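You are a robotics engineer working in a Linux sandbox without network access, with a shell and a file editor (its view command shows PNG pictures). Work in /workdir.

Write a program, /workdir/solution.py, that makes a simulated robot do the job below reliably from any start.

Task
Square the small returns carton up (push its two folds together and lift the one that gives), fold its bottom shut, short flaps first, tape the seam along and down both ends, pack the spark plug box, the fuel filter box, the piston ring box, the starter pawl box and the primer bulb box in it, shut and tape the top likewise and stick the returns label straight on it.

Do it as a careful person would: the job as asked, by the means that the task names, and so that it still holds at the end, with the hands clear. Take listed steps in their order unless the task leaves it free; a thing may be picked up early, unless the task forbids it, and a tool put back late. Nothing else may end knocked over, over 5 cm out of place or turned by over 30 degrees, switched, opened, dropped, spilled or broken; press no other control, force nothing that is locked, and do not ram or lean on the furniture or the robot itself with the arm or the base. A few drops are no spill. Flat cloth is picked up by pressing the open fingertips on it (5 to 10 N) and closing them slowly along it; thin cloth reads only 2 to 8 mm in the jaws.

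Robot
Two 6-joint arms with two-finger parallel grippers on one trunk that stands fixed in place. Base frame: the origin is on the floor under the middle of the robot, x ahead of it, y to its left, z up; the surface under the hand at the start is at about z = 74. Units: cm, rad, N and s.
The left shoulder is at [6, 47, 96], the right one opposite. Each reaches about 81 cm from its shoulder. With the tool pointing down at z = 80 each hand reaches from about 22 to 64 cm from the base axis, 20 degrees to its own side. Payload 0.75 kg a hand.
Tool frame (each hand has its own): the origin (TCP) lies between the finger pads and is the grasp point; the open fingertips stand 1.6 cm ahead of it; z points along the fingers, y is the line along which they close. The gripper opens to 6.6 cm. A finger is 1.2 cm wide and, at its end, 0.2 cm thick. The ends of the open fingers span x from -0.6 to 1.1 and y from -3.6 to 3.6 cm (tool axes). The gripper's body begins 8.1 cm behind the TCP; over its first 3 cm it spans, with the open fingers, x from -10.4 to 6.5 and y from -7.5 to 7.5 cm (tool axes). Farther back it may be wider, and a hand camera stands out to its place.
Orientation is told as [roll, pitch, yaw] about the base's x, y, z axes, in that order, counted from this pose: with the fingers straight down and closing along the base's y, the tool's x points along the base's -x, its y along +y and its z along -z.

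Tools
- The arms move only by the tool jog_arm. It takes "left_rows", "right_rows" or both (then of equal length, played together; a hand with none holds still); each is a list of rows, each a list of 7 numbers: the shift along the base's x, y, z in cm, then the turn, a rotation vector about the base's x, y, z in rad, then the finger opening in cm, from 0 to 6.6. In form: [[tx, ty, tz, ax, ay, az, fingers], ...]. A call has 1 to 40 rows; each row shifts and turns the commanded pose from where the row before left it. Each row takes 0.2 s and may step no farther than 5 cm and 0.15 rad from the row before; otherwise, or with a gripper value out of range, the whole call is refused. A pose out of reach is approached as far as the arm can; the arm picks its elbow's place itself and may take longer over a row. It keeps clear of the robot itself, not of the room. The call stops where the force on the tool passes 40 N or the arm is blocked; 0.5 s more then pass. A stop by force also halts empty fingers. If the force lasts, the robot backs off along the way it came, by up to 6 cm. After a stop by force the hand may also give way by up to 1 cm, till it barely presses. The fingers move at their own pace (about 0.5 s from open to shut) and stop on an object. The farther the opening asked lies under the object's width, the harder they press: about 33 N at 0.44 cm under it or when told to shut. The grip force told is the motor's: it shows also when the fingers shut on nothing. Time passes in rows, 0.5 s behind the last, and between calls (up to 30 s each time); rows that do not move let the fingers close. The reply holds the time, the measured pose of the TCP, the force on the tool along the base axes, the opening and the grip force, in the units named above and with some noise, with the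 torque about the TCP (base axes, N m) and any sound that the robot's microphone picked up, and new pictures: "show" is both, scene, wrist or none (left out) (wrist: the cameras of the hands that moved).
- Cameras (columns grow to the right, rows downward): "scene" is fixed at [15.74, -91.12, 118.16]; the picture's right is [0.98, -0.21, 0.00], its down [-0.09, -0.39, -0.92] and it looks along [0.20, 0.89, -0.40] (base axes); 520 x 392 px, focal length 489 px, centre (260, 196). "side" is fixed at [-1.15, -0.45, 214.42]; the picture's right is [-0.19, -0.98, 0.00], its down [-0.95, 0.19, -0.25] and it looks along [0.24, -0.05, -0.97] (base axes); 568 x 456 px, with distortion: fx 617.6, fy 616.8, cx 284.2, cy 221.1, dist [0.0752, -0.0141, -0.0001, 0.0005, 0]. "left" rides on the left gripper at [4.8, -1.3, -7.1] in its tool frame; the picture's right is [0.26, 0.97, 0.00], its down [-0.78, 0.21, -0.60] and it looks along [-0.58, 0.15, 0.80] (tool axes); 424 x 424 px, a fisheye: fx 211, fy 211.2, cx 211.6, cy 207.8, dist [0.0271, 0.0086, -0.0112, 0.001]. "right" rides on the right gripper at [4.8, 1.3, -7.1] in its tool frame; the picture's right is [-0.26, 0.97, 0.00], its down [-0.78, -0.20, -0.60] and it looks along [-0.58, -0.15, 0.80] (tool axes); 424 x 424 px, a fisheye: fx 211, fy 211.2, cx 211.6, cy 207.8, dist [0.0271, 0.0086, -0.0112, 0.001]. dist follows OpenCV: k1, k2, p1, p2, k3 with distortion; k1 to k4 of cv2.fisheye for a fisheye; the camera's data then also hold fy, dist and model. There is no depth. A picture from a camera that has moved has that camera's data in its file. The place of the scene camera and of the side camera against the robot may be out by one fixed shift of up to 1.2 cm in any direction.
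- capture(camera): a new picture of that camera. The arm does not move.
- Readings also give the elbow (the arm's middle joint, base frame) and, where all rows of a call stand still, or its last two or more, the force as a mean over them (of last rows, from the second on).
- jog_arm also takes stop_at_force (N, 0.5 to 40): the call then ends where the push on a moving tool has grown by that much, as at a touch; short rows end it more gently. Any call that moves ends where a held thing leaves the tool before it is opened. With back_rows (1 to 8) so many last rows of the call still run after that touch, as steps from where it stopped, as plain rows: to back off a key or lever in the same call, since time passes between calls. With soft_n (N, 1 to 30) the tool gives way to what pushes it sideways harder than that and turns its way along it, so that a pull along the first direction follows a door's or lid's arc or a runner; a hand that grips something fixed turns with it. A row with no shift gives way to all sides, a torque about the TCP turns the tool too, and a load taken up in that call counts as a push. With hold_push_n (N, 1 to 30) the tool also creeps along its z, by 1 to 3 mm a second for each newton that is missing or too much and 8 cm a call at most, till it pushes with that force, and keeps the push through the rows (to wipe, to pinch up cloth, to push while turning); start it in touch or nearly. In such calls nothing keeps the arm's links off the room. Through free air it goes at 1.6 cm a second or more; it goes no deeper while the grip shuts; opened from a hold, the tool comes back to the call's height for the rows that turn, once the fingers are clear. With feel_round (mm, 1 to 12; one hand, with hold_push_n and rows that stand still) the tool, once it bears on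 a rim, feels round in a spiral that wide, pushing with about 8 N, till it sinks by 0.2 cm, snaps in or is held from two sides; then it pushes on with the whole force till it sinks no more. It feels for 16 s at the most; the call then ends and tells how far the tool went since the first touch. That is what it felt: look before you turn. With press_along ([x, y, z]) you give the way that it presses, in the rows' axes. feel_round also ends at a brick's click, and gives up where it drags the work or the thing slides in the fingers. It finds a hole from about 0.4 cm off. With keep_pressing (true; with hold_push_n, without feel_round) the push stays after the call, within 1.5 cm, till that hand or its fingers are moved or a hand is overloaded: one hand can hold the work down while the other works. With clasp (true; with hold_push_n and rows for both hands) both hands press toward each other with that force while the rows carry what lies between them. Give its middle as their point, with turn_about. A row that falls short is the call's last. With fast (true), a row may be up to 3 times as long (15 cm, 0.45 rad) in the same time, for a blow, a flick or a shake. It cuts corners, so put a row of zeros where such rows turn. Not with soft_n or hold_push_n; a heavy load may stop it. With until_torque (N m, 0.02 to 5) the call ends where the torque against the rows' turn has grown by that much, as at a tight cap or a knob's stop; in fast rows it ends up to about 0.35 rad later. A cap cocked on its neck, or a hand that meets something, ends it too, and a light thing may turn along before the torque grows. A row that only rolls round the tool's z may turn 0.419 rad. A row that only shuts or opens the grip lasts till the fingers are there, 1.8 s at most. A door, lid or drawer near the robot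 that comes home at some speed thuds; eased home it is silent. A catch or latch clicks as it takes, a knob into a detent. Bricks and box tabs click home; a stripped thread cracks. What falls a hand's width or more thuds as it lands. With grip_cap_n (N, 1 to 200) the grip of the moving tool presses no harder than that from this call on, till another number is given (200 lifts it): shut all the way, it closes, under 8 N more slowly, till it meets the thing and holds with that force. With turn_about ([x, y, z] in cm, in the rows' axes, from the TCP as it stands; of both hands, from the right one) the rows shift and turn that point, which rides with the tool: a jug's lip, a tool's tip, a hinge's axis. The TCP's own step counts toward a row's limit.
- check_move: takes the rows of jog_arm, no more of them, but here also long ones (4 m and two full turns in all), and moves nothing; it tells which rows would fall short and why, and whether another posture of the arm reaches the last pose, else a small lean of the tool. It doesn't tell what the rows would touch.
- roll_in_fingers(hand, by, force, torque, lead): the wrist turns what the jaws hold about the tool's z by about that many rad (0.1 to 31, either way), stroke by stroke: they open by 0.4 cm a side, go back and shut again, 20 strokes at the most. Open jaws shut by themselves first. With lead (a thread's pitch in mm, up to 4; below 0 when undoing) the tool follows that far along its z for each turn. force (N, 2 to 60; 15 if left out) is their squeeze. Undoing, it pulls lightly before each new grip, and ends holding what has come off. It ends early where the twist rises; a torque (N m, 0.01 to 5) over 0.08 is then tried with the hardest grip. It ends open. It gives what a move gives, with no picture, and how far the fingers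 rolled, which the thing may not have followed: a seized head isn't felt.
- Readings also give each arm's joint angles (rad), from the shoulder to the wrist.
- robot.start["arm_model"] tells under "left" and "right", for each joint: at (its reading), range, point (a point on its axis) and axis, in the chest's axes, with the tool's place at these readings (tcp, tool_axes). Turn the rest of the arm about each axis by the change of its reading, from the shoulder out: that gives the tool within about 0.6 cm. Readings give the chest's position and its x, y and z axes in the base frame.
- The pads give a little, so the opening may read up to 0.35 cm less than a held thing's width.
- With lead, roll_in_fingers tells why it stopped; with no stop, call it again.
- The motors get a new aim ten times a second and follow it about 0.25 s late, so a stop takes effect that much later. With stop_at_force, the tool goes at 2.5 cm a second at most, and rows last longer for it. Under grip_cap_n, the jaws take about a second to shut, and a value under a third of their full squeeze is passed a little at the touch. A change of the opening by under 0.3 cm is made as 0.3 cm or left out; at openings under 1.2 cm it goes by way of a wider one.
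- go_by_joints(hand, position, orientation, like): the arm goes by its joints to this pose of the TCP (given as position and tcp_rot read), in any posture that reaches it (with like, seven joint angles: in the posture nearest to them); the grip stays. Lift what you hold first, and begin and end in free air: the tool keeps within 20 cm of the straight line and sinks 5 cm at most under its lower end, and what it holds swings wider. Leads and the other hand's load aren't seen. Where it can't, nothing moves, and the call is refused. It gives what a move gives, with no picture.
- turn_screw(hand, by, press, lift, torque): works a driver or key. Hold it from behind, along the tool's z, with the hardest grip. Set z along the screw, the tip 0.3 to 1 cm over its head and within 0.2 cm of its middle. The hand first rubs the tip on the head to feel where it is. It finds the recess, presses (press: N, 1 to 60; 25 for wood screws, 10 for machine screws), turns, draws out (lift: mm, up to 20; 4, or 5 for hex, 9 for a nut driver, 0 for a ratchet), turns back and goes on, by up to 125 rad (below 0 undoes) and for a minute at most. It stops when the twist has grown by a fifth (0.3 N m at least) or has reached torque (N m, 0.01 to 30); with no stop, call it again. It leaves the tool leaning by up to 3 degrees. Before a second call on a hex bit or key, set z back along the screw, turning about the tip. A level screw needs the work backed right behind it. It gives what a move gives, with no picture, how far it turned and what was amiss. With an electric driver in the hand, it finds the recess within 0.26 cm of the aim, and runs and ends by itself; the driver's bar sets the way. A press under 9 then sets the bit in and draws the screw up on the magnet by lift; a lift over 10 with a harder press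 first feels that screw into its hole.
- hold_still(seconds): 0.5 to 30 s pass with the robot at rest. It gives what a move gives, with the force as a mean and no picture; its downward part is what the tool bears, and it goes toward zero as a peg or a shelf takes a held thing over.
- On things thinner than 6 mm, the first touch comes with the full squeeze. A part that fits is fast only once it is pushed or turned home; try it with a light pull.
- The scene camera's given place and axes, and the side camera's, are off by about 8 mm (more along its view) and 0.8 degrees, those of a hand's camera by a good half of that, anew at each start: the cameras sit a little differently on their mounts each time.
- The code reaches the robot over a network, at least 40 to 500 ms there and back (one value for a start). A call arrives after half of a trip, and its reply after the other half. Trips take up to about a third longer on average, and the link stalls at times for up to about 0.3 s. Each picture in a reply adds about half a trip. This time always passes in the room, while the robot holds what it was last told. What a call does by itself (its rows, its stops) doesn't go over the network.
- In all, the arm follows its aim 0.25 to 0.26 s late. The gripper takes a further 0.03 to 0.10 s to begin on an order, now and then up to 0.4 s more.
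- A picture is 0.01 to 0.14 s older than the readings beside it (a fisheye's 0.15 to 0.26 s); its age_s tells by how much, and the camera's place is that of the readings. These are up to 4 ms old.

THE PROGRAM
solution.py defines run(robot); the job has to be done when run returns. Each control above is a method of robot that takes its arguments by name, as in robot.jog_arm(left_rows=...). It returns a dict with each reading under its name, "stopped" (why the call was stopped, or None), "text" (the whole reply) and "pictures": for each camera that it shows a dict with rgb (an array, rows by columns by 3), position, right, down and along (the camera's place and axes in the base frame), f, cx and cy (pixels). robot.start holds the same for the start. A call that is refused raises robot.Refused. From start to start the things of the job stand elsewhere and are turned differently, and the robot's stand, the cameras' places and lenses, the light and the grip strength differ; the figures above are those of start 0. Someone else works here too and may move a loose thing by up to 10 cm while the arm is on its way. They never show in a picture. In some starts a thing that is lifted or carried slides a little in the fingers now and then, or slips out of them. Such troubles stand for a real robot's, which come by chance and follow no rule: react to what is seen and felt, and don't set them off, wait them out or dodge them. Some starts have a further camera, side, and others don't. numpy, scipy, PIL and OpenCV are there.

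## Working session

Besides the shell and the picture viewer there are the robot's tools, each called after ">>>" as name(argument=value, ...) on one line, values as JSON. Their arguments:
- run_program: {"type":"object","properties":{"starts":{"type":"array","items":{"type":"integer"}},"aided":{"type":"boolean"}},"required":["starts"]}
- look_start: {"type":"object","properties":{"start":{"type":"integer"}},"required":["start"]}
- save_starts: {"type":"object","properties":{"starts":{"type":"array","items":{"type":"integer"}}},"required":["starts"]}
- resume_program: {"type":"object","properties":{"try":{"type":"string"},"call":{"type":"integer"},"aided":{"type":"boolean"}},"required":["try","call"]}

Start 0 reads:
time: 0.0
left_position: [36.25, 20.92, 104.24]
left_tcp_rot: [0.006, 0.007, -0.002]
left_contact_force: [0.0, -0.2, 0.0]
left_moment: [0.0, -0.02, -0.02]
left_opening: 6.6
left_gripper_force: 0.0
left_joint angles: [0.712, 0.143, 0.0, 1.449, 0.0, 1.562, 0.71]
left_elbow: [13.7, 40.4, 124.79]
right_position: [27.58, -8.84, 107.67]
right_tcp_rot: [-0.011, 0.005, 0.0]
right_contact_force: [0.0, -0.1, 0.4]
right_moment: [0.02, 0.01, -0.02]
right_opening: 6.6
right_gripper_force: 0.1
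right_joint angles: [1.056, 0.297, 0.0, 1.117, 0.0, 1.74, 1.054]
right_elbow: [13.1, -34.42, 123.01]
chest position: [0.01, 0.01, 95.99]
chest axes: [[1.0, 0.0, 0.0], [0.0, 1.0, 0.0], [0.0, 0.0, 1.0]]
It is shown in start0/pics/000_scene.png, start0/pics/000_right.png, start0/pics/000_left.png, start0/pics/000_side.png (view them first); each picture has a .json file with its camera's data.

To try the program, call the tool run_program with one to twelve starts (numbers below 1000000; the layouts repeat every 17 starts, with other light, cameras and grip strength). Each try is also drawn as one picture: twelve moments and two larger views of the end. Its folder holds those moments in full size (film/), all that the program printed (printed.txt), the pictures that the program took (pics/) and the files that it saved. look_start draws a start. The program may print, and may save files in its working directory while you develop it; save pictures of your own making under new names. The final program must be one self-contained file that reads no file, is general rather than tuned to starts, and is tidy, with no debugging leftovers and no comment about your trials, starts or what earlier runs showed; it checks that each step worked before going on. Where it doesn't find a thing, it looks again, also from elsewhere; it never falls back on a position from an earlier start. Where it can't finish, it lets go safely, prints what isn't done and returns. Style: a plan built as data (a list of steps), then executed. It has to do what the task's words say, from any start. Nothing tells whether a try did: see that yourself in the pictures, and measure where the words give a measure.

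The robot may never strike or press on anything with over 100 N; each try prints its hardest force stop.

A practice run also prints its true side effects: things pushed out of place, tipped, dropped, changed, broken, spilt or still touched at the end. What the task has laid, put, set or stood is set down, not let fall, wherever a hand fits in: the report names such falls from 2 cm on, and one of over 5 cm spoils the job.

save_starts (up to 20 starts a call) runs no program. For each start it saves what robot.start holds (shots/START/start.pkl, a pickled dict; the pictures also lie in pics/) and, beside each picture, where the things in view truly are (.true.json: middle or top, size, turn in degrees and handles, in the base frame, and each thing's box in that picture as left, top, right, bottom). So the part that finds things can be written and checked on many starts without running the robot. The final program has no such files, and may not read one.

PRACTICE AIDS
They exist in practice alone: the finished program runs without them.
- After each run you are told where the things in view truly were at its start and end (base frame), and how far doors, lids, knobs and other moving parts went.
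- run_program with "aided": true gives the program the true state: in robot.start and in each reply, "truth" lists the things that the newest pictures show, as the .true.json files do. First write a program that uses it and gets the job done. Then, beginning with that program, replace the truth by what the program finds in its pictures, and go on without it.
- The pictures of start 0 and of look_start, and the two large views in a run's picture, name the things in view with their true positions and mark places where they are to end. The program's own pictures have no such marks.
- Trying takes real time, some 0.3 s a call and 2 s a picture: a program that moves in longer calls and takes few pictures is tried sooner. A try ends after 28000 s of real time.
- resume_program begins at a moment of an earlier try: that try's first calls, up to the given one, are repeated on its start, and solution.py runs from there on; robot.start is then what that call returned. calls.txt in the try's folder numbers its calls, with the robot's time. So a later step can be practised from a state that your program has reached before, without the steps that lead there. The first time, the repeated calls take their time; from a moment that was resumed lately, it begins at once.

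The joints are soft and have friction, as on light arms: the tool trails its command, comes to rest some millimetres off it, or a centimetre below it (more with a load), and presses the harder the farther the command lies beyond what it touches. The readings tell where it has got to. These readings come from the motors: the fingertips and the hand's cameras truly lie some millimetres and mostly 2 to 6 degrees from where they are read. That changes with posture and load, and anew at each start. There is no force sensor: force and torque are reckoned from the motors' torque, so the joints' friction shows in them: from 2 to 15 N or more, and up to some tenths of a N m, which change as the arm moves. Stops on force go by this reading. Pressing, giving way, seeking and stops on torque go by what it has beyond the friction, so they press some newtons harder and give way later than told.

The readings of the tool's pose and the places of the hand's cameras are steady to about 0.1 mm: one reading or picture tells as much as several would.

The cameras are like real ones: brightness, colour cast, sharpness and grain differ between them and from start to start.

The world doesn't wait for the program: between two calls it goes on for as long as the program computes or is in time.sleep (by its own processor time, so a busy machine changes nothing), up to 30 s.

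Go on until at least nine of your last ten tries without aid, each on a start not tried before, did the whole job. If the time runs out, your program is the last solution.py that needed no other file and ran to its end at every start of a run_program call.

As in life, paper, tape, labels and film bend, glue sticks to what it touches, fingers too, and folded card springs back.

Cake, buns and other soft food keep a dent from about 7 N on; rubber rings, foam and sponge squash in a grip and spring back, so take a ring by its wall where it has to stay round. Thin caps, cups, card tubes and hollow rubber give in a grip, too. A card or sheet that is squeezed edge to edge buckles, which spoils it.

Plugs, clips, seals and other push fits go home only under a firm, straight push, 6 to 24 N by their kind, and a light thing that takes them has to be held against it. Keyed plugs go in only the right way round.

```bash
cd /workdir; ls -laR . | head -50; nproc; free -g; python3 -c "import sys; print(sys.version)"; pip list 2>/dev/null
```

```text
.:
total 16
drwxr-xr-x  4 agent agent 4096 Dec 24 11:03 .
drwxr-xr-x 22 root  root  4096 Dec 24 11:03 ..
drwxr-xr-x  2 agent agent 4096 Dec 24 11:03 pics
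drwxr-xr-x  3 agent agent 4096 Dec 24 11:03 start0

./pics:
total 8
drwxr-xr-x 2 agent agent 4096 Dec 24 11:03 .
drwxr-xr-x 4 agent agent 4096 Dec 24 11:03 ..

./start0:
total 12
drwxr-xr-x 3 agent agent 4096 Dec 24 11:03 .
drwxr-xr-x 4 agent agent 4096 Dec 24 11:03 ..
drwxr-xr-x 2 agent agent 4096 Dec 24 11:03 pics

./start0/pics:
total 1184
drwxr-xr-x 2 agent agent   4096 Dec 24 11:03 .
drwxr-xr-x 3 agent agent   4096 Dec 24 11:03 ..
-rw-r--r-- 1 agent agent    271 Jan  1  1970 000_left.json
-rw-r--r-- 1 agent agent 263741 Jan  1  1970 000_left.png
-rw-r--r-- 1 agent agent    272 Jan  1  1970 000_right.json
-rw-r--r-- 1 agent agent 258483 Jan  1  1970 000_right.png
-rw-r--r-- 1 agent agent    196 Jan  1  1970 000_scene.json
-rw-r--r-- 1 agent agent 327183 Jan  1  1970 000_scene.png
-rw-r--r-- 1 agent agent    276 Jan  1  1970 000_side.json
-rw-r--r-- 1 agent agent 331565 Jan  1  1970 000_side.png
2
               total        used        free      shared  buff/cache   available
Mem:               3           0           3           0           0           3
Swap:              0           0           0
3.13.15 (main, Aug  5 2026, 12:25:43) [GCC 15.3.0]
```

View /workdir/start0/pics/000_scene.png

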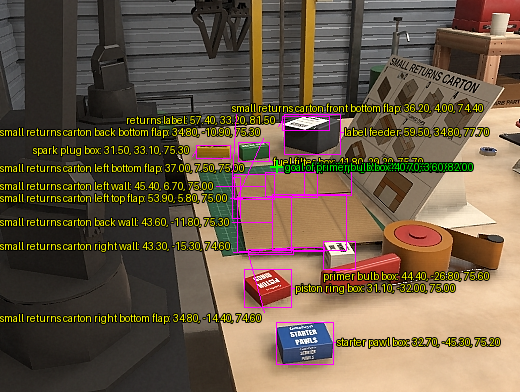

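View /workdir/start0/pics/000_side.png

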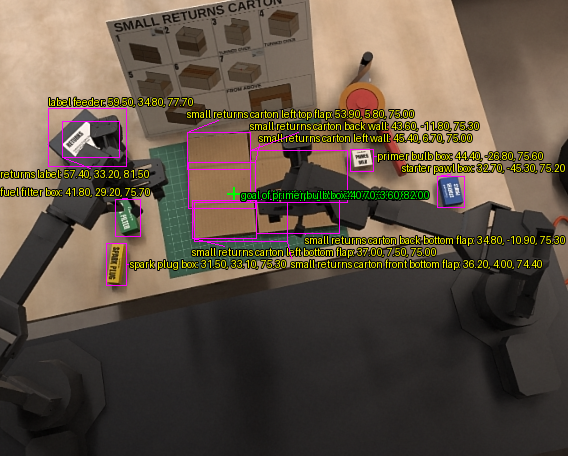

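View /workdir/start0/pics/000_left.png

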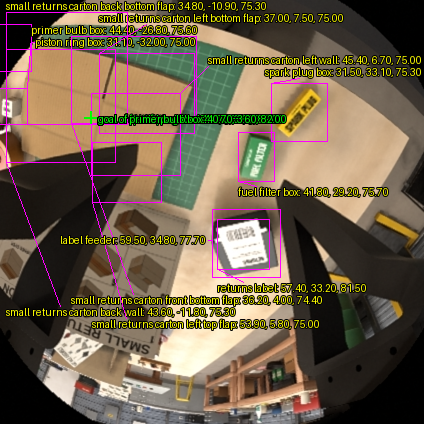

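View /workdir/start0/pics/000_right.png

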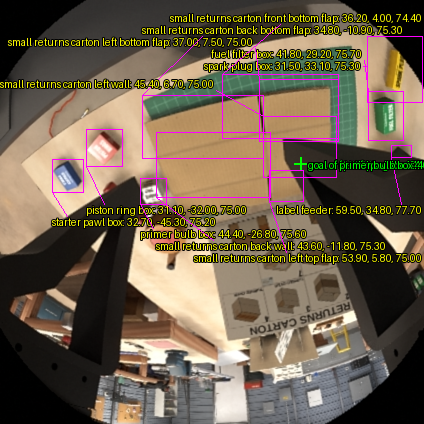

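>>> save_starts(starts=[0,1,2,3,4,5,6,7,8,9,10,11,12,13,14,15,16])

```text
shots/0: start.pkl, pics/000_scene.true.json, pics/000_right.true.json, pics/000_left.true.json, pics/000_side.true.json
shots/1: start.pkl, pics/000_scene.true.json, pics/000_right.true.json, pics/000_left.true.json, pics/000_side.true.json
shots/2: start.pkl, pics/000_scene.true.json, pics/000_right.true.json, pics/000_left.true.json, pics/000_side.true.json
shots/3: start.pkl, pics/000_scene.true.json, pics/000_right.true.json, pics/000_left.true.json, pics/000_side.true.json
shots/4: start.pkl, pics/000_scene.true.json, pics/000_right.true.json, pics/000_left.true.json, pics/000_side.true.json
shots/5: start.pkl, pics/000_scene.true.json, pics/000_right.true.json, pics/000_left.true.json, pics/000_side.true.json
shots/6: start.pkl, pics/000_scene.true.json, pics/000_right.true.json, pics/000_left.true.json, pics/000_side.true.json
shots/7: start.pkl, pics/000_scene.true.json, pics/000_right.true.json, pics/000_left.true.json, pics/000_side.true.json
shots/8: start.pkl, pics/000_scene.true.json, pics/000_right.true.json, pics/000_left.true.json, pics/000_side.true.json
shots/9: start.pkl, pics/000_scene.true.json, pics/000_right.true.json, pics/000_left.true.json, pics/000_side.true.json
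shots/10: start.pkl, pics/000_scene.true.json, pics/000_right.true.json, pics/000_left.true.json, pics/000_side.true.json
shots/11: start.pkl, pics/000_scene.true.json, pics/000_right.true.json, pics/000_left.true.json, pics/000_side.true.json
shots/12: start.pkl, pics/000_scene.true.json, pics/000_right.true.json, pics/000_left.true.json, pics/000_side.true.json
shots/13: start.pkl, pics/000_scene.true.json, pics/000_right.true.json, pics/000_left.true.json, pics/000_side.true.json
shots/14: start.pkl, pics/000_scene.true.json, pics/000_right.true.json, pics/000_left.true.json, pics/000_side.true.json
shots/15: start.pkl, pics/000_scene.true.json, pics/000_right.true.json, pics/000_left.true.json, pics/000_side.true.json
shots/16: start.pkl, pics/000_scene.true.json, pics/000_right.true.json, pics/000_left.true.json, pics/000_side.true.json
```

```bash
cd /workdir; cat start0/pics/*.json; python3 -c "
import numpy, scipy, PIL, cv2
print(numpy.__version__, scipy.__version__, PIL.__version__, cv2.__version__)"; python3 -c "import matplotlib" ; python3 -c "import mujoco"; which gcc g++ cc; ls /
```

```text
{"position": [31.42, 19.62, 111.39], "right": [-0.2543, 0.9671, 0.0086], "down": [0.7806, 0.2001, 0.5921], "along": [0.5709, 0.1573, -0.8058], "f": 211.0, "cx": 211.6, "cy": 207.8, "fy": 211.2, "dist": [0.0271, 0.0086, -0.0112, 0.001], "model": "fisheye", "age_s": 0.205}{"position": [22.81, -7.58, 114.73], "right": [0.2562, 0.9665, -0.0129], "down": [0.7789, -0.1986, 0.595], "along": [0.5724, -0.1624, -0.8036], "f": 211.0, "cx": 211.6, "cy": 207.8, "fy": 211.2, "dist": [0.0271, 0.0086, -0.0112, 0.001], "model": "fisheye", "age_s": 0.173}{"position": [15.74, -91.12, 118.16], "right": [0.977, -0.2131, 0.0], "down": [-0.0856, -0.3924, -0.9158], "along": [0.1952, 0.8947, -0.4016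], "f": 488.7, "cx": 260.0, "cy": 196.0, "age_s": 0.107}{"position": [-1.15, -0.45, 214.42], "right": [-0.1923, -0.9813, 0.0], "down": [-0.9513, 0.1864, -0.2453], "along": [0.2407, -0.0472, -0.9694], "f": 617.6, "cx": 284.2, "cy": 221.1, "fy": 616.8, "dist": [0.0752, -0.0141, -0.0001, 0.0005, 0], "model": "radial", "age_s": 0.093}2.3.5 1.16.1 12.3.0 4.12.0
bin
container_info.json
dev
etc
home
include
lib
lib64
libexec
lost+found
mnt
nix
old_root
opt
proc
root
sbin
share
sys
tmp
usr
var
workdirTraceback (most recent call last):
  File "<string>", line 1, in <module>
    import matplotlib
ModuleNotFoundError: No module named 'matplotlib'
which: no gcc in (/usr/local/sbin:/usr/local/bin:/usr/sbin:/usr/bin:/sbin:/bin)
which: no g++ in (/usr/local/sbin:/usr/local/bin:/usr/sbin:/usr/bin:/sbin:/bin)
which: no cc in (/usr/local/sbin:/usr/local/bin:/usr/sbin:/usr/bin:/sbin:/bin)
```

```bash
cd /workdir; ls shots/0 shots/0/pics; cat shots/0/pics/000_scene.true.json; echo; python3 -c "
import pickle
d=pickle.load(open('shots/0/start.pkl','rb'))
for k,v in d.items():
    if k=='pictures':
        for c,p in v.items(): print(c,{a:(b if a!='rgb' else b.shape) for a,b in p.items()})
    else: print(k,':',v)
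"
```

```text
shots/0:
pics
start.pkl

shots/0/pics:
000_left.json
000_left.png
000_left.true.json
000_right.json
000_right.png
000_right.true.json
000_scene.json
000_scene.png
000_scene.true.json
000_side.json
000_side.png
000_side.true.json
{"time_s": 0.0, "things": [{"name": "spark plug box", "centre": [31.5, 33.1, 75.3], "size": [8.8, 2.6, 2.6], "yaw": 164.0, "tilt": 0, "foot_top_z": [74.0, 76.6], "box": [196, 145, 230, 158]}, {"name": "small returns carton inside", "top": [40.7, 3.6, 82.0], "size": [20.8, 13.8], "yaw": -96.0}, {"name": "fuel filter box", "centre": [41.8, 29.2, 75.7], "size": [7.5, 3.8, 3.4], "yaw": -172.0, "tilt": 0, "foot_top_z": [74.0, 77.4], "box": [238, 142, 269, 161]}, {"name": "piston ring box", "centre": [31.1, -32.0, 75.0], "size": [5.2, 5.2, 2.0], "yaw": -162.0, "tilt": 0, "foot_top_z": [74.0, 76.0], "box": [244, 269, 291, 307]}, {"name": "starter pawl box", "centre": [32.7, -45.3, 75.2], "size": [6.4, 4.2, 2.4], "yaw": -3.0, "tilt": 0, "foot_top_z": [74.0, 76.4], "box": [276, 322, 333, 364]}, {"name": "primer bulb box", "centre": [44.4, -26.8, 75.6], "size": [4.2, 4.0, 3.2], "yaw": -94.0, "tilt": 0, "foot_top_z": [74.0, 77.2], "box": [323, 241, 355, 269]}, {"name": "returns label", "centre": [57.4, 33.2, 81.5], "size": [7.6, 11.4, 0.0], "yaw": -53.0, "tilt": 0, "foot_top_z": [81.4, 81.6], "box": [282, 116, 329, 130]}, {"name": "small returns carton left bottom flap", "centre": [37.0, 7.5, 75.0], "handles": [[33.8, 5.4, 75.1]], "moves": "turns", "axis": [-0.1, -0.99, 0.03], "pivot": [40.8, 7.1, 75.0], "now": 0.0, "shut_open": [90.0, 0.0], "box": [234, 174, 274, 199]}, {"name": "small returns carton back bottom flap", "centre": [34.8, -10.9, 75.3], "handles": [[31.5, -14.1, 75.3]], "moves": "turns", "axis": [-0.1, -1.0, 0.0], "pivot": [38.6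, -11.3, 75.3], "now": 0.0, "shut_open": [90.0, 0.0], "box": [237, 197, 291, 252]}, {"name": "small returns carton left wall", "centre": [45.4, 6.7, 75.0], "moves": "turns", "axis": [-1.0, 0.1, 0.0], "pivot": [44.7, -0.8, 75.1], "now": 2.0, "shut_open": [90.0, 0.0], "box": [265, 172, 317, 197]}, {"name": "small returns carton right bottom flap", "centre": [34.8, -14.4, 74.6], "handles": [[32.1, -11.7, 74.6]], "moves": "turns", "axis": [0.1, 0.99, -0.03], "pivot": [38.6, -14.8, 74.6], "now": -0.0, "shut_open": [90.0, 0.0], "box": [248, 249, 293, 254]}, {"name": "small returns carton front bottom flap", "centre": [36.2, 4.0, 74.4], "handles": [[33.6, 7.9, 74.4]], "moves": "turns", "axis": [0.1, 1.0, 0.0], "pivot": [40.0, 3.7, 74.4], "now": 0.0, "shut_open": [90.0, 0.0], "box": [232, 177, 240, 218]}, {"name": "small returns carton back wall", "centre": [43.6, -11.8, 75.3], "moves": "turns", "axis": [-1.0, 0.1, 0.0], "pivot": [42.5, -22.7, 75.1], "now": 178.0, "shut_open": [90.0, 0.0], "box": [272, 194, 346, 250]}, {"name": "small returns carton right wall", "centre": [43.3, -15.3, 74.6], "moves": "turns", "axis": [-1.0, 0.1, 0.0], "pivot": [44.0, -7.8, 74.5], "now": 2.0, "shut_open": [90.0, 0.0], "box": [293, 247, 324, 251]}, {"name": "small returns carton left top flap", "centre": [53.9, 5.8, 75.0], "handles": [[56.8, 5.5, 75.0]], "moves": "turns", "axis": [0.1, 0.99, -0.03], "pivot": [50.1, 6.2, 75.0], "now": 0.0, "shut_open": [90.0, 0.0], "box": [304, 170, 351, 195]}, {"name": "label feeder", "centre": [59.5, 34.8, 77.7], "size": [12.0, 11.8, 7.5], "yaw": -53.0, "tilt": 0, "foot_top_z": [74.0, 81.5], "box": [284, 114, 340, 154]}]}
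stopped : None
text : time: 0.0
left_position: [36.25, 20.92, 104.24]
left_tcp_rot: [0.006, 0.007, -0.002]
left_contact_force: [0.0, -0.2, 0.0]
left_moment: [0.0, -0.02, -0.02]
left_opening: 6.6
left_gripper_force: 0.0
left_joint angles: [0.712, 0.143, 0.0, 1.449, 0.0, 1.562, 0.71]
left_elbow: [13.7, 40.4, 124.79]
right_position: [27.58, -8.84, 107.67]
right_tcp_rot: [-0.011, 0.005, 0.0]
right_contact_force: [0.0, -0.1, 0.4]
right_moment: [0.02, 0.01, -0.02]
right_opening: 6.6
right_gripper_force: 0.1
right_joint angles: [1.056, 0.297, 0.0, 1.117, 0.0, 1.74, 1.054]
right_elbow: [13.1, -34.42, 123.01]
chest position: [0.01, 0.01, 95.99]
chest axes: [[1.0, 0.0, 0.0], [0.0, 1.0, 0.0], [0.0, 0.0, 1.0]]
time : 0.0
left_position : [36.25, 20.92, 104.24]
left_tcp_rot : [0.006, 0.007, -0.002]
left_contact_force : [0.0, -0.2, 0.0]
left_moment : [0.0, -0.02, -0.02]
left_opening : 6.6
left_gripper_force : 0.0
left_joint angles : [0.712, 0.143, 0.0, 1.449, 0.0, 1.562, 0.71]
left_elbow : [13.7, 40.4, 124.79]
right_position : [27.58, -8.84, 107.67]
right_tcp_rot : [-0.011, 0.005, 0.0]
right_contact_force : [0.0, -0.1, 0.4]
right_moment : [0.02, 0.01, -0.02]
right_opening : 6.6
right_gripper_force : 0.1
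right_joint angles : [1.056, 0.297, 0.0, 1.117, 0.0, 1.74, 1.054]
right_elbow : [13.1, -34.42, 123.01]
chest position : [0.01, 0.01, 95.99]
chest axes : [[1.0, 0.0, 0.0], [0.0, 1.0, 0.0], [0.0, 0.0, 1.0]]
scene {'position': array([ 15.74, -91.12, 118.16]), 'right': array([ 0.977 , -0.2131,  0.    ]), 'down': array([-0.0856, -0.3924, -0.9158]), 'along': array([ 0.1952,  0.8947, -0.4016]), 'f': 488.7, 'cx': 260.0, 'cy': 196.0, 'age_s': 0.107, 'rgb': (392, 520, 3)}
right {'position': array([ 22.81,  -7.58, 114.73]), 'right': array([ 0.2562,  0.9665, -0.0129]), 'down': array([ 0.7789, -0.1986,  0.595 ]), 'along': array([ 0.5724, -0.1624, -0.8036]), 'f': 211.0, 'cx': 211.6, 'cy': 207.8, 'fy': 211.2, 'dist': array([ 0.0271,  0.0086, -0.0112,  0.001 ]), 'model': 'fisheye', 'age_s': 0.173, 'rgb': (424, 424, 3)}
left {'position': array([ 31.42,  19.62, 111.39]), 'right': array([-0.2543,  0.9671,  0.0086]), 'down': array([0.7806, 0.2001, 0.5921]), 'along': array([ 0.5709,  0.1573, -0.8058]), 'f': 211.0, 'cx': 211.6, 'cy': 207.8, 'fy': 211.2, 'dist': array([ 0.0271,  0.0086, -0.0112,  0.001 ]), 'model': 'fisheye', 'age_s': 0.205, 'rgb': (424, 424, 3)}
side {'position': array([ -1.15,  -0.45, 214.42]), 'right': array([-0.1923, -0.9813,  0.    ]), 'down': array([-0.9513,  0.1864, -0.2453]), 'along': array([ 0.2407, -0.0472, -0.9694]), 'f': 617.6, 'cx': 284.2, 'cy': 221.1, 'fy': 616.8, 'dist': array([ 0.0752, -0.0141, -0.0001,  0.0005,  0.    ]), 'model': 'radial', 'age_s': 0.093, 'rgb': (456, 568, 3)}
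arm_model : {'left': {'at': [0.71192, 0.14312, 0.0, 1.44827, -0.00017, 1.56137, 0.71017], 'range': [[-3.05433, 3.05433], [-1.81514, 1.22173], [0.0, 0.0], [0.03491, 3.10669], [-3.05433, 3.05433], [-1.8326, 2.19911], [-3.05433, 3.05433]], 'point': [[6.0, 47.0, -4.8], [6.0, 47.0, 0.0], [6.0, 47.0, 0.0], [13.7, 40.35, 28.84], [28.84, 27.29, 28.43], [36.41, 20.76, 28.22], [36.32, 20.84, 17.75]], 'axis': [[0.0, 0.0, -1.0], [0.6532, 0.7571, 0.0], [0.0, 0.0, 0.0], [0.6532, 0.7571, 0.0], [-0.757, 0.6531, 0.0206], [0.6532, 0.7571, 0.0002], [0.0083, -0.0075, 0.9999]], 'slides': [False, False, False, False, False, False, False], 'tcp': [36.25, 20.91, 8.25], 'tool_axes': [[-1.0, 0.0009, 0.0075], [0.001, 1.0, 0.0074], [-0.0075, 0.0075, -0.9999]]}, 'right': {'at': [1.05592, 0.29653, 0.0, 1.11736, -0.00017, 1.74009, 1.05453], 'range': [[-3.05433, 3.05433], [-1.81514, 1.22173], [0.0, 0.0], [0.03491, 3.10669], [-3.05433, 3.05433], [-1.8326, 2.19911], [-3.05433, 3.05433]], 'point': [[6.0, -47.0, -4.81], [6.0, -47.0, 0.0], [6.0, -47.0, 0.0], [13.12, -34.41, 26.95], [22.85, -17.22, 30.08], [27.71, -8.63, 31.64], [27.65, -8.74, 21.17]], 'axis': [[0.0, 0.0, 1.0], [-0.8703, 0.4925, 0.0], [0.0, 0.0, 0.0], [-0.8703, 0.4925, 0.0], [0.4864, 0.8596, 0.1563], [-0.8703, 0.4925, -0.0001], [-0.006, -0.0109, -0.9999]], 'slides': [False, False, False, False, False, False, False], 'tcp': [27.6, -8.84, 11.67], 'tool_axes': [[-1.0, -0.0004, 0.0052], [-0.0005, 0.9999, -0.0109], [-0.0052, -0.0109, -0.9999]]}}
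```

```bash
cd /workdir; mkdir -p view; cat > tools_sheet.py <<'E'
import pickle,sys,numpy as np,cv2
def load(s): return pickle.load(open(f'shots/{s}/start.pkl','rb'))
if __name__=='__main__':
    d=load(0)
    for c in ['scene','side']:
        im=d['pictures'][c]['rgb']
        cv2.imwrite(f'view/s0_{c}.png',cv2.resize(im[...,::-1],None,fx=2.5,fy=2.5,interpolation=cv2.INTER_CUBIC))
    for s in range(17):
        d=load(s)
        print(s,{c:(p['rgb'].shape,np.round(p['position'],1).tolist(),p['f']) for c,p in d['pictures'].items() if c in('scene','side')}, d['left_position'],d['right_position'],d['chest position'])
E
python3 tools_sheet.py
```

```text
0 {'scene': ((392, 520, 3), [15.7, -91.1, 118.2], 488.7), 'side': ((456, 568, 3), [-1.2, -0.4, 214.4], 617.6)} [36.25, 20.92, 104.24] [27.58, -8.84, 107.67] [0.01, 0.01, 95.99]
1 {'scene': ((392, 520, 3), [12.0, 93.6, 111.5], 511.0), 'side': ((456, 568, 3), [14.4, 30.8, 180.6], 388.1)} [39.17, 22.6, 97.61] [34.11, -9.44, 98.4] [-0.0, 0.01, 95.98]
2 {'scene': ((392, 520, 3), [1.3, 83.1, 120.3], 522.4), 'side': ((456, 568, 3), [5.6, 8.7, 182.9], 526.3)} [30.97, 17.33, 105.59] [34.12, -9.35, 98.16] [-0.0, -0.0, 96.0]
3 {'scene': ((392, 520, 3), [29.8, 89.1, 121.5], 453.2), 'side': ((456, 568, 3), [7.7, 5.7, 181.9], 493.3)} [42.42, 34.04, 97.96] [27.64, -8.75, 106.6] [0.01, -0.01, 96.0]
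4 {'scene': ((392, 520, 3), [12.0, 89.7, 128.2], 536.7), 'side': ((456, 568, 3), [4.4, 12.4, 216.1], 615.1)} [39.61, 22.68, 103.37] [28.76, -3.62, 107.68] [-0.0, -0.0, 96.01]
5 {'scene': ((392, 520, 3), [10.7, 74.4, 127.8], 529.5), 'side': ((456, 568, 3), [23.4, 20.3, 178.4], 466.7)} [36.97, 19.66, 103.01] [26.88, -10.76, 106.27] [0.0, -0.01, 96.01]
6 {'scene': ((392, 520, 3), [24.0, 91.8, 128.9], 438.9), 'side': ((456, 568, 3), [-12.1, 9.5, 213.3], 617.6)} [39.8, 22.66, 97.28] [34.46, -8.05, 100.12] [-0.0, -0.01, 96.02]
7 {'scene': ((392, 520, 3), [4.5, 86.6, 121.3], 486.2), 'side': ((456, 568, 3), [-18.0, 16.5, 210.4], 581.0)} [32.18, 14.86, 106.67] [33.95, -9.92, 98.45] [0.0, -0.0, 95.99]
8 {'scene': ((392, 520, 3), [16.9, 85.3, 127.9], 439.3), 'side': ((456, 568, 3), [10.6, -3.9, 182.3], 402.0)} [37.33, 27.13, 107.25] [34.64, -7.38, 101.17] [-0.02, -0.0, 95.99]
9 {'scene': ((392, 520, 3), [-8.0, 108.4, 133.2], 538.5), 'side': ((456, 568, 3), [21.2, 10.0, 178.0], 414.9)} [38.31, 16.67, 97.17] [34.3, -8.43, 97.75] [0.01, 0.01, 96.01]
10 {'scene': ((392, 520, 3), [-32.8, 47.4, 123.5], 435.8), 'side': ((456, 568, 3), [24.6, -11.4, 185.8], 436.6)} [38.28, 26.02, 101.66] [28.13, -6.94, 95.03] [-0.0, 0.0, 96.0]
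11 {'scene': ((392, 520, 3), [15.5, 114.8, 127.7], 538.5), 'side': ((456, 568, 3), [11.8, 8.8, 215.6], 617.6)} [32.41, 14.24, 106.03] [27.63, -8.7, 106.07] [-0.02, 0.0, 95.99]
12 {'scene': ((392, 520, 3), [5.5, 80.5, 120.1], 486.8), 'side': ((456, 568, 3), [48.5, 15.2, 218.5], 571.1)} [37.03, 19.47, 100.8] [34.24, -9.0, 99.82] [-0.02, -0.0, 95.99]
13 {'scene': ((392, 520, 3), [2.1, -81.4, 126.7], 518.1), 'side': ((456, 568, 3), [26.2, 1.6, 182.6], 376.1)} [32.46, 14.28, 102.31] [33.18, -12.15, 102.55] [0.01, 0.0, 96.01]
14 {'scene': ((392, 520, 3), [36.7, 89.7, 128.6], 454.3), 'side': ((456, 568, 3), [10.1, -12.9, 214.3], 539.4)} [43.21, 29.71, 101.64] [34.81, -6.61, 102.16] [-0.01, -0.0, 96.0]
15 {'scene': ((392, 520, 3), [6.6, -94.5, 105.3], 538.5), 'side': ((456, 568, 3), [9.1, 19.2, 183.6], 408.7)} [35.51, 22.16, 101.66] [28.01, -7.46, 106.31] [-0.01, -0.02, 96.0]
16 {'scene': ((392, 520, 3), [21.2, 100.8, 106.4], 479.9), 'side': ((456, 568, 3), [8.6, 21.0, 183.0], 494.9)} [33.59, 24.91, 103.3] [35.09, -4.54, 98.9] [-0.0, 0.01, 96.0]
```

View /workdir/view/s0_scene.png

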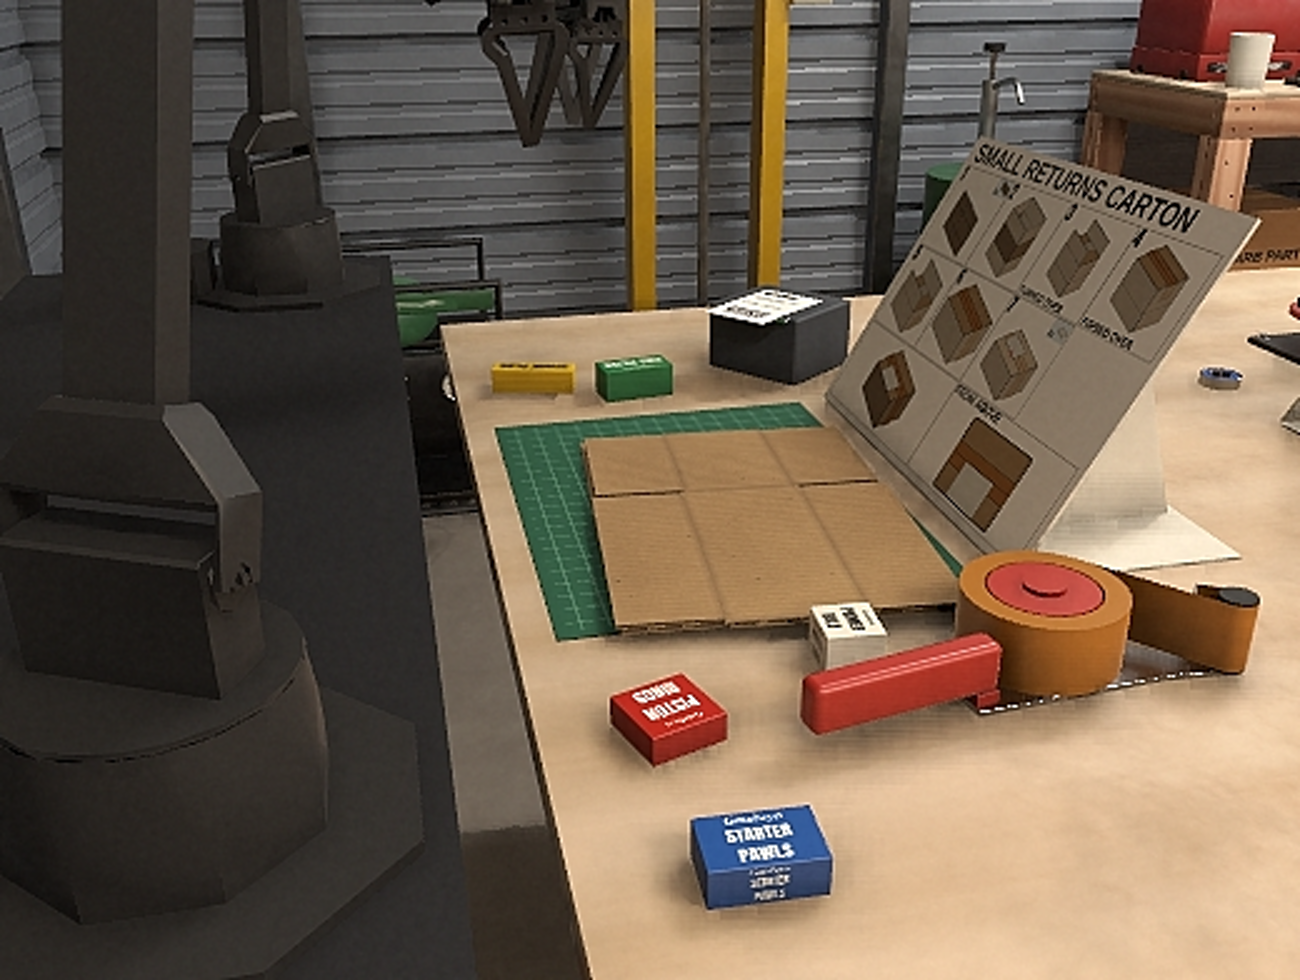

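View /workdir/view/s0_side.png

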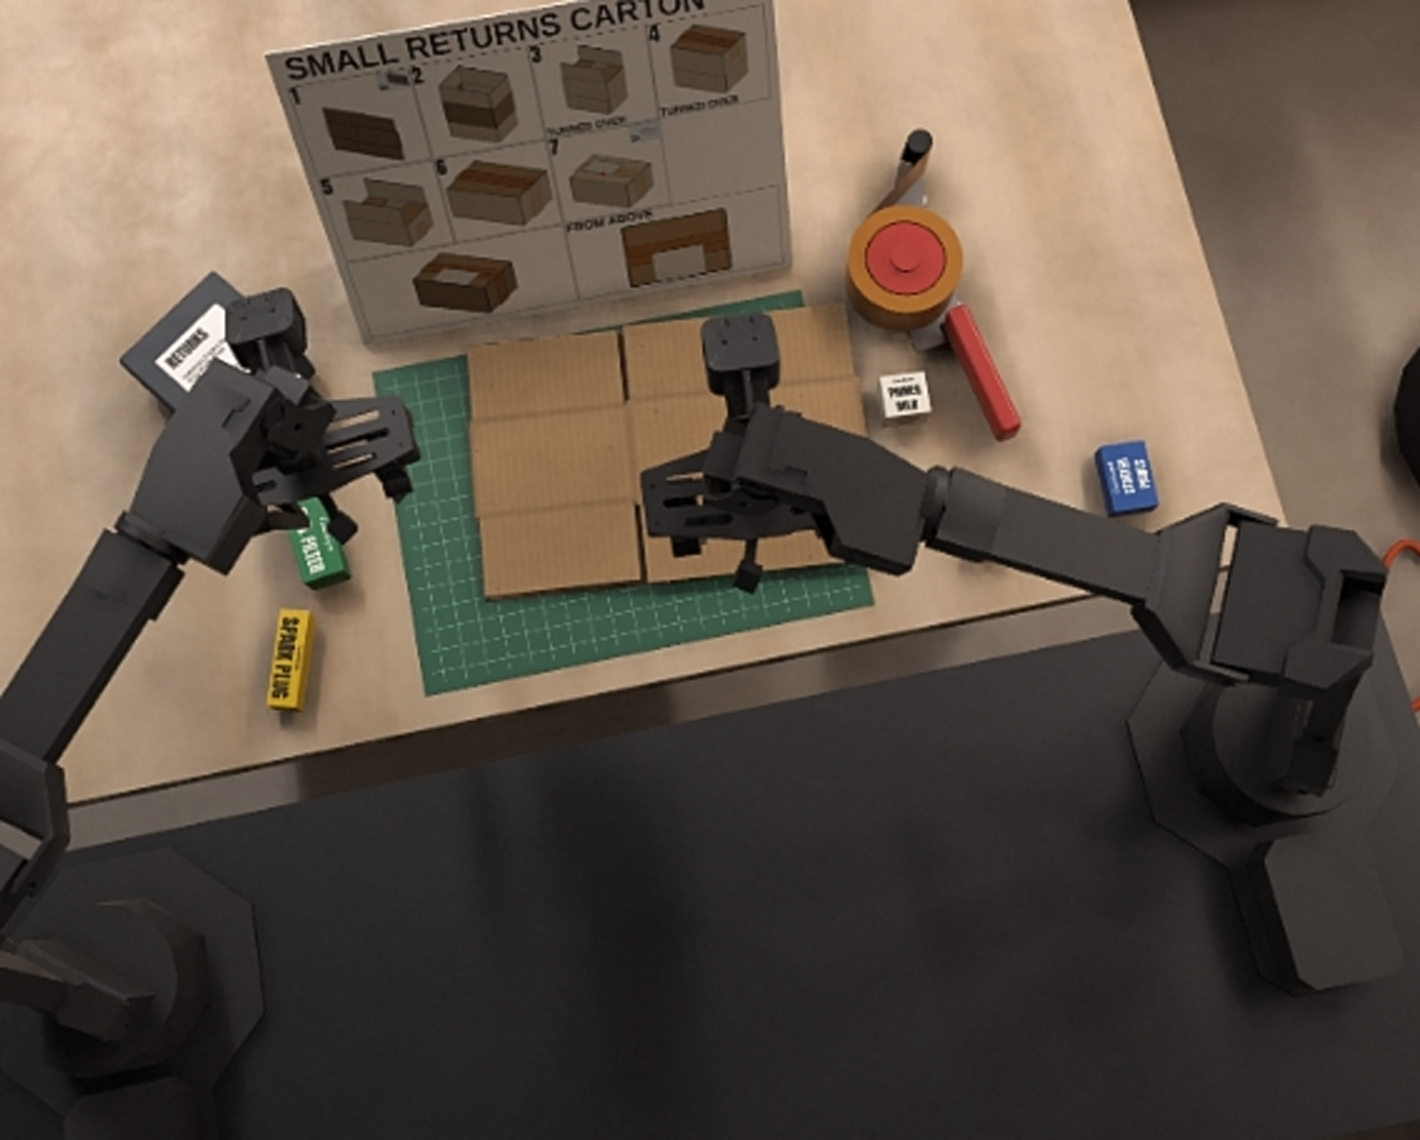

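```bash
cd /workdir; cat > t1.py <<'E'
from tools_sheet import *
import json
for c in ['side','scene']:
  for k in range(3):
    ims=[]
    for s in range(k*6,min(17,k*6+6)):
        im=load(s)['pictures'][c]['rgb'][...,::-1].copy()
        cv2.putText(im,str(s),(5,25),0,0.9,(0,255,255),2)
        ims.append(im)
    while len(ims)<6: ims.append(np.zeros_like(ims[0]))
    cv2.imwrite(f'view/sheet_{c}{k}.png',np.vstack([np.hstack(ims[:3]),np.hstack(ims[3:])]))
for s in range(17):
    th={}
    for c in ['scene','side','left','right']:
        for t in json.load(open(f'shots/{s}/pics/000_{c}.true.json'))['things']: th[t['name']]=t
    print('start',s)
    for n,t in th.items():
        if 'carton' in n and 'inside' not in n: continue
        print('   ',n,t.get('centre',t.get('top')),t['size'],t['yaw'])
E
python3 t1.py
```

```text
start 0
    spark plug box [31.5, 33.1, 75.3] [8.8, 2.6, 2.6] 164.0
    small returns carton inside [40.7, 3.6, 82.0] [20.8, 13.8] -96.0
    fuel filter box [41.8, 29.2, 75.7] [7.5, 3.8, 3.4] -172.0
    piston ring box [31.1, -32.0, 75.0] [5.2, 5.2, 2.0] -162.0
    starter pawl box [32.7, -45.3, 75.2] [6.4, 4.2, 2.4] -3.0
    primer bulb box [44.4, -26.8, 75.6] [4.2, 4.0, 3.2] -94.0
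    returns label [57.4, 33.2, 81.5] [7.6, 11.4, 0.0] -53.0
    label feeder [59.5, 34.8, 77.7] [12.0, 11.8, 7.5] -53.0
start 1
    spark plug box [42.3, 30.4, 75.4] [8.8, 2.6, 2.6] -99.0
    small returns carton inside [36.8, 9.9, 82.0] [20.8, 13.8] -101.0
    fuel filter box [34.1, 49.3, 75.7] [7.5, 3.8, 3.4] 3.0
    piston ring box [31.2, -24.3, 75.0] [5.2, 5.2, 2.0] 103.0
    starter pawl box [35.1, -42.3, 75.2] [6.4, 4.2, 2.4] -14.0
    primer bulb box [41.1, -24.6, 75.6] [4.2, 4.0, 3.2] -73.0
    returns label [53.1, 40.4, 81.5] [7.6, 11.4, 0.0] -114.0
start 2
    spark plug box [42.3, 27.4, 75.3] [8.8, 2.6, 2.6] 0.0
    small returns carton inside [40.1, 5.0, 82.0] [20.8, 13.8] -104.0
    fuel filter box [36.3, 40.3, 75.7] [7.5, 3.8, 3.4] 101.0
    piston ring box [32.3, -28.7, 75.0] [5.2, 5.2, 2.0] -71.0
    starter pawl box [37.2, -44.4, 75.2] [6.4, 4.2, 2.4] -83.0
    primer bulb box [41.4, -25.3, 75.6] [4.2, 4.0, 3.2] -69.0
    returns label [57.6, 35.9, 81.5] [7.6, 11.4, 0.0] -70.0
start 3
    spark plug box [26.2, 36.3, 75.3] [8.8, 2.6, 2.6] 157.0
    small returns carton inside [31.9, 9.1, 82.0] [20.8, 13.8] -87.0
    fuel filter box [36.2, 43.5, 75.7] [7.5, 3.8, 3.4] -115.0
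    piston ring box [38.4, -43.6, 75.0] [5.2, 5.2, 2.0] -100.0
    starter pawl box [23.6, -29.5, 75.2] [6.4, 4.2, 2.4] -80.0
    primer bulb box [31.8, -22.7, 75.6] [4.2, 4.0, 3.2] -105.0
    returns label [48.6, 39.1, 81.5] [7.6, 11.4, 0.0] -90.0
    label feeder [51.2, 39.1, 77.7] [12.0, 11.8, 7.5] -90.0
start 4
    spark plug box [36.2, 46.0, 75.3] [8.8, 2.6, 2.6] 42.0
    small returns carton inside [39.6, 9.8, 82.0] [20.8, 13.8] -84.0
    fuel filter box [29.5, 30.5, 75.7] [7.5, 3.8, 3.4] -3.0
    piston ring box [29.7, -22.9, 75.0] [5.2, 5.2, 2.0] 47.0
    starter pawl box [32.0, -32.2, 75.2] [6.4, 4.2, 2.4] 131.0
    primer bulb box [40.9, -22.3, 75.6] [4.2, 4.0, 3.2] -67.0
    returns label [60.4, 35.6, 81.5] [7.6, 11.4, 0.0] -61.0
    label feeder [62.6, 36.8, 77.7] [12.0, 11.8, 7.5] -61.0
start 5
    spark plug box [34.9, 33.7, 75.3] [8.8, 2.6, 2.6] -127.0
    small returns carton inside [44.0, 2.9, 82.0] [20.8, 13.8] -115.0
    fuel filter box [44.3, 36.3, 75.7] [7.5, 3.8, 3.4] -160.0
    piston ring box [35.0, -25.8, 75.0] [5.2, 5.2, 2.0] -96.0
    starter pawl box [37.1, -46.1, 75.2] [6.4, 4.2, 2.4] 17.0
    primer bulb box [37.5, -38.0, 75.6] [4.2, 4.0, 3.2] 86.0
    returns label [61.9, 33.6, 81.5] [7.6, 11.4, 0.0] -85.0
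start 6
    spark plug box [31.7, 45.7, 75.3] [8.8, 2.6, 2.6] 146.0
    small returns carton inside [41.1, 11.5, 82.0] [20.8, 13.8] -76.0
    fuel filter box [40.7, 32.1, 75.7] [7.5, 3.8, 3.4] -123.0
    piston ring box [31.5, -22.4, 75.0] [5.2, 5.2, 2.0] -79.0
    starter pawl box [30.8, -31.2, 75.2] [6.4, 4.2, 2.4] -94.0
    primer bulb box [37.8, -39.0, 75.6] [4.2, 4.0, 3.2] 86.0
    returns label [52.6, 39.0, 81.5] [7.6, 11.4, 0.0] -121.0
    label feeder [54.8, 37.7, 77.7] [12.0, 11.8, 7.5] -121.0
start 7
    spark plug box [35.0, 43.2, 75.3] [8.8, 2.6, 2.6] 165.0
    small returns carton inside [37.4, -1.2, 82.1] [20.8, 13.8] -72.0
    fuel filter box [29.5, 34.4, 75.7] [7.5, 3.8, 3.4] 8.0
    piston ring box [24.3, -25.4, 75.0] [5.2, 5.2, 2.0] 45.0
    starter pawl box [25.9, -40.3, 75.2] [6.4, 4.2, 2.4] -37.0
    primer bulb box [33.8, -28.0, 75.6] [4.2, 4.0, 3.2] -103.0
    returns label [49.0, 34.7, 81.5] [7.6, 11.4, 0.0] -88.0
start 8
    spark plug box [28.6, 40.2, 75.3] [8.8, 2.6, 2.6] -65.0
    small returns carton inside [37.6, 10.7, 82.0] [20.8, 13.8] -78.0
    fuel filter box [43.2, 37.0, 75.7] [7.5, 3.8, 3.4] -46.0
    piston ring box [30.2, -23.0, 75.0] [5.2, 5.2, 2.0] -11.0
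    starter pawl box [29.1, -30.6, 75.2] [6.4, 4.2, 2.4] 13.0
    primer bulb box [31.9, -41.1, 75.6] [4.2, 4.0, 3.2] -17.0
    returns label [58.3, 35.8, 81.5] [7.6, 11.4, 0.0] -69.0
start 9
    spark plug box [37.6, 31.2, 75.3] [8.8, 2.6, 2.6] 34.0
    small returns carton inside [44.0, 5.8, 82.0] [20.8, 13.8] -102.0
    fuel filter box [46.5, 29.9, 75.7] [7.5, 3.8, 3.4] -96.0
    piston ring box [31.6, -23.7, 75.0] [5.2, 5.2, 2.0] -168.0
    starter pawl box [37.1, -32.1, 75.2] [6.4, 4.2, 2.4] -93.0
    primer bulb box [47.7, -24.9, 75.6] [4.2, 4.0, 3.2] -89.0
    returns label [60.0, 33.9, 81.5] [7.6, 11.4, 0.0] -71.0
start 10
    spark plug box [37.8, 34.9, 75.3] [8.8, 2.6, 2.6] 106.0
    small returns carton inside [42.1, 8.0, 82.0] [20.8, 13.8] -108.0
    fuel filter box [31.4, 31.0, 75.7] [7.5, 3.8, 3.4] -97.0
    piston ring box [34.5, -25.6, 75.0] [5.2, 5.2, 2.0] -96.0
    starter pawl box [45.4, -49.0, 75.2] [6.4, 4.2, 2.4] -117.0
    primer bulb box [51.5, -24.9, 75.6] [4.2, 4.0, 3.2] -64.0
    returns label [47.6, 37.8, 81.5] [7.6, 11.4, 0.0] -115.0
    label feeder [50.0, 36.7, 77.7] [12.0, 11.8, 7.5] -115.0
start 11
    spark plug box [37.8, 33.6, 75.3] [8.8, 2.6, 2.6] 152.0
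    small returns carton inside [37.6, 4.0, 82.0] [20.8, 13.8] -70.0
    fuel filter box [48.3, 31.3, 75.7] [7.5, 3.8, 3.4] 54.0
    piston ring box [34.4, -22.8, 75.1] [5.2, 5.2, 2.0] 41.0
    starter pawl box [36.2, -46.4, 75.2] [6.4, 4.2, 2.4] -115.0
    primer bulb box [46.8, -27.2, 75.6] [4.2, 4.0, 3.2] -101.0
    returns label [58.9, 33.6, 81.5] [7.6, 11.4, 0.0] -72.0
start 12
    spark plug box [33.7, 37.6, 75.3] [8.8, 2.6, 2.6] 95.0
    small returns carton inside [42.5, 4.1, 82.0] [20.8, 13.8] -99.0
    fuel filter box [43.1, 39.8, 75.7] [7.5, 3.8, 3.4] 118.0
    piston ring box [33.6, -28.5, 75.0] [5.2, 5.2, 2.0] -3.0
    starter pawl box [36.0, -36.9, 75.2] [6.4, 4.2, 2.4] -170.0
    primer bulb box [35.7, -45.6, 75.6] [4.2, 4.0, 3.2] 133.0
    returns label [62.3, 34.2, 81.5] [7.6, 11.4, 0.0] -98.0
start 13
    spark plug box [33.6, 31.4, 75.3] [8.8, 2.6, 2.6] 58.0
    small returns carton inside [39.9, 3.4, 82.0] [20.8, 13.8] -74.0
    fuel filter box [47.8, 33.1, 75.7] [7.5, 3.8, 3.4] 40.0
    piston ring box [34.9, -24.6, 75.0] [5.2, 5.2, 2.0] 81.0
    starter pawl box [35.5, -43.7, 75.2] [6.4, 4.2, 2.4] -138.0
    primer bulb box [37.3, -32.5, 75.6] [4.2, 4.0, 3.2] 146.0
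    returns label [61.8, 31.7, 81.5] [7.6, 11.4, 0.0] -59.0
start 14
    spark plug box [35.2, 41.1, 75.3] [8.8, 2.6, 2.6] 30.0
    small returns carton inside [34.8, 9.1, 82.0] [20.8, 13.8] -92.0
    fuel filter box [45.0, 34.6, 75.7] [7.5, 3.8, 3.4] 51.0
    piston ring box [34.9, -24.2, 75.0] [5.2, 5.2, 2.0] -24.0
    starter pawl box [32.8, -31.8, 75.2] [6.4, 4.2, 2.4] 12.0
    primer bulb box [52.5, -24.2, 75.6] [4.2, 4.0, 3.2] -77.0
    returns label [61.4, 34.3, 81.5] [7.6, 11.4, 0.0] -68.0
    label feeder [63.8, 35.3, 77.7] [12.0, 11.8, 7.5] -68.0
start 15
    spark plug box [35.6, 29.5, 75.3] [8.8, 2.6, 2.6] -11.0
    small returns carton inside [35.0, 6.6, 82.0] [20.8, 13.8] -87.0
    fuel filter box [27.2, 41.0, 75.7] [7.5, 3.8, 3.4] -29.0
    piston ring box [25.7, -23.2, 75.0] [5.2, 5.2, 2.0] 99.0
    starter pawl box [23.0, -44.9, 75.2] [6.4, 4.2, 2.4] -164.0
    primer bulb box [23.2, -36.0, 75.6] [4.2, 4.0, 3.2] 152.0
    returns label [51.1, 33.6, 81.5] [7.6, 11.4, 0.0] -88.0
    label feeder [53.7, 33.7, 77.7] [12.0, 11.8, 7.5] -88.0
start 16
    spark plug box [33.8, 44.3, 75.3] [8.8, 2.6, 2.6] -129.0
    small returns carton inside [35.1, 8.9, 82.0] [20.8, 13.8] -81.0
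    fuel filter box [30.3, 33.6, 75.7] [7.5, 3.8, 3.4] 68.0
    piston ring box [32.1, -25.6, 75.0] [5.2, 5.2, 2.0] -1.0
    starter pawl box [32.0, -35.4, 75.2] [6.4, 4.2, 2.4] -127.0
    primer bulb box [44.3, -21.8, 75.6] [4.2, 4.0, 3.2] -61.0
    returns label [46.3, 38.0, 81.5] [7.6, 11.4, 0.0] -78.0
```

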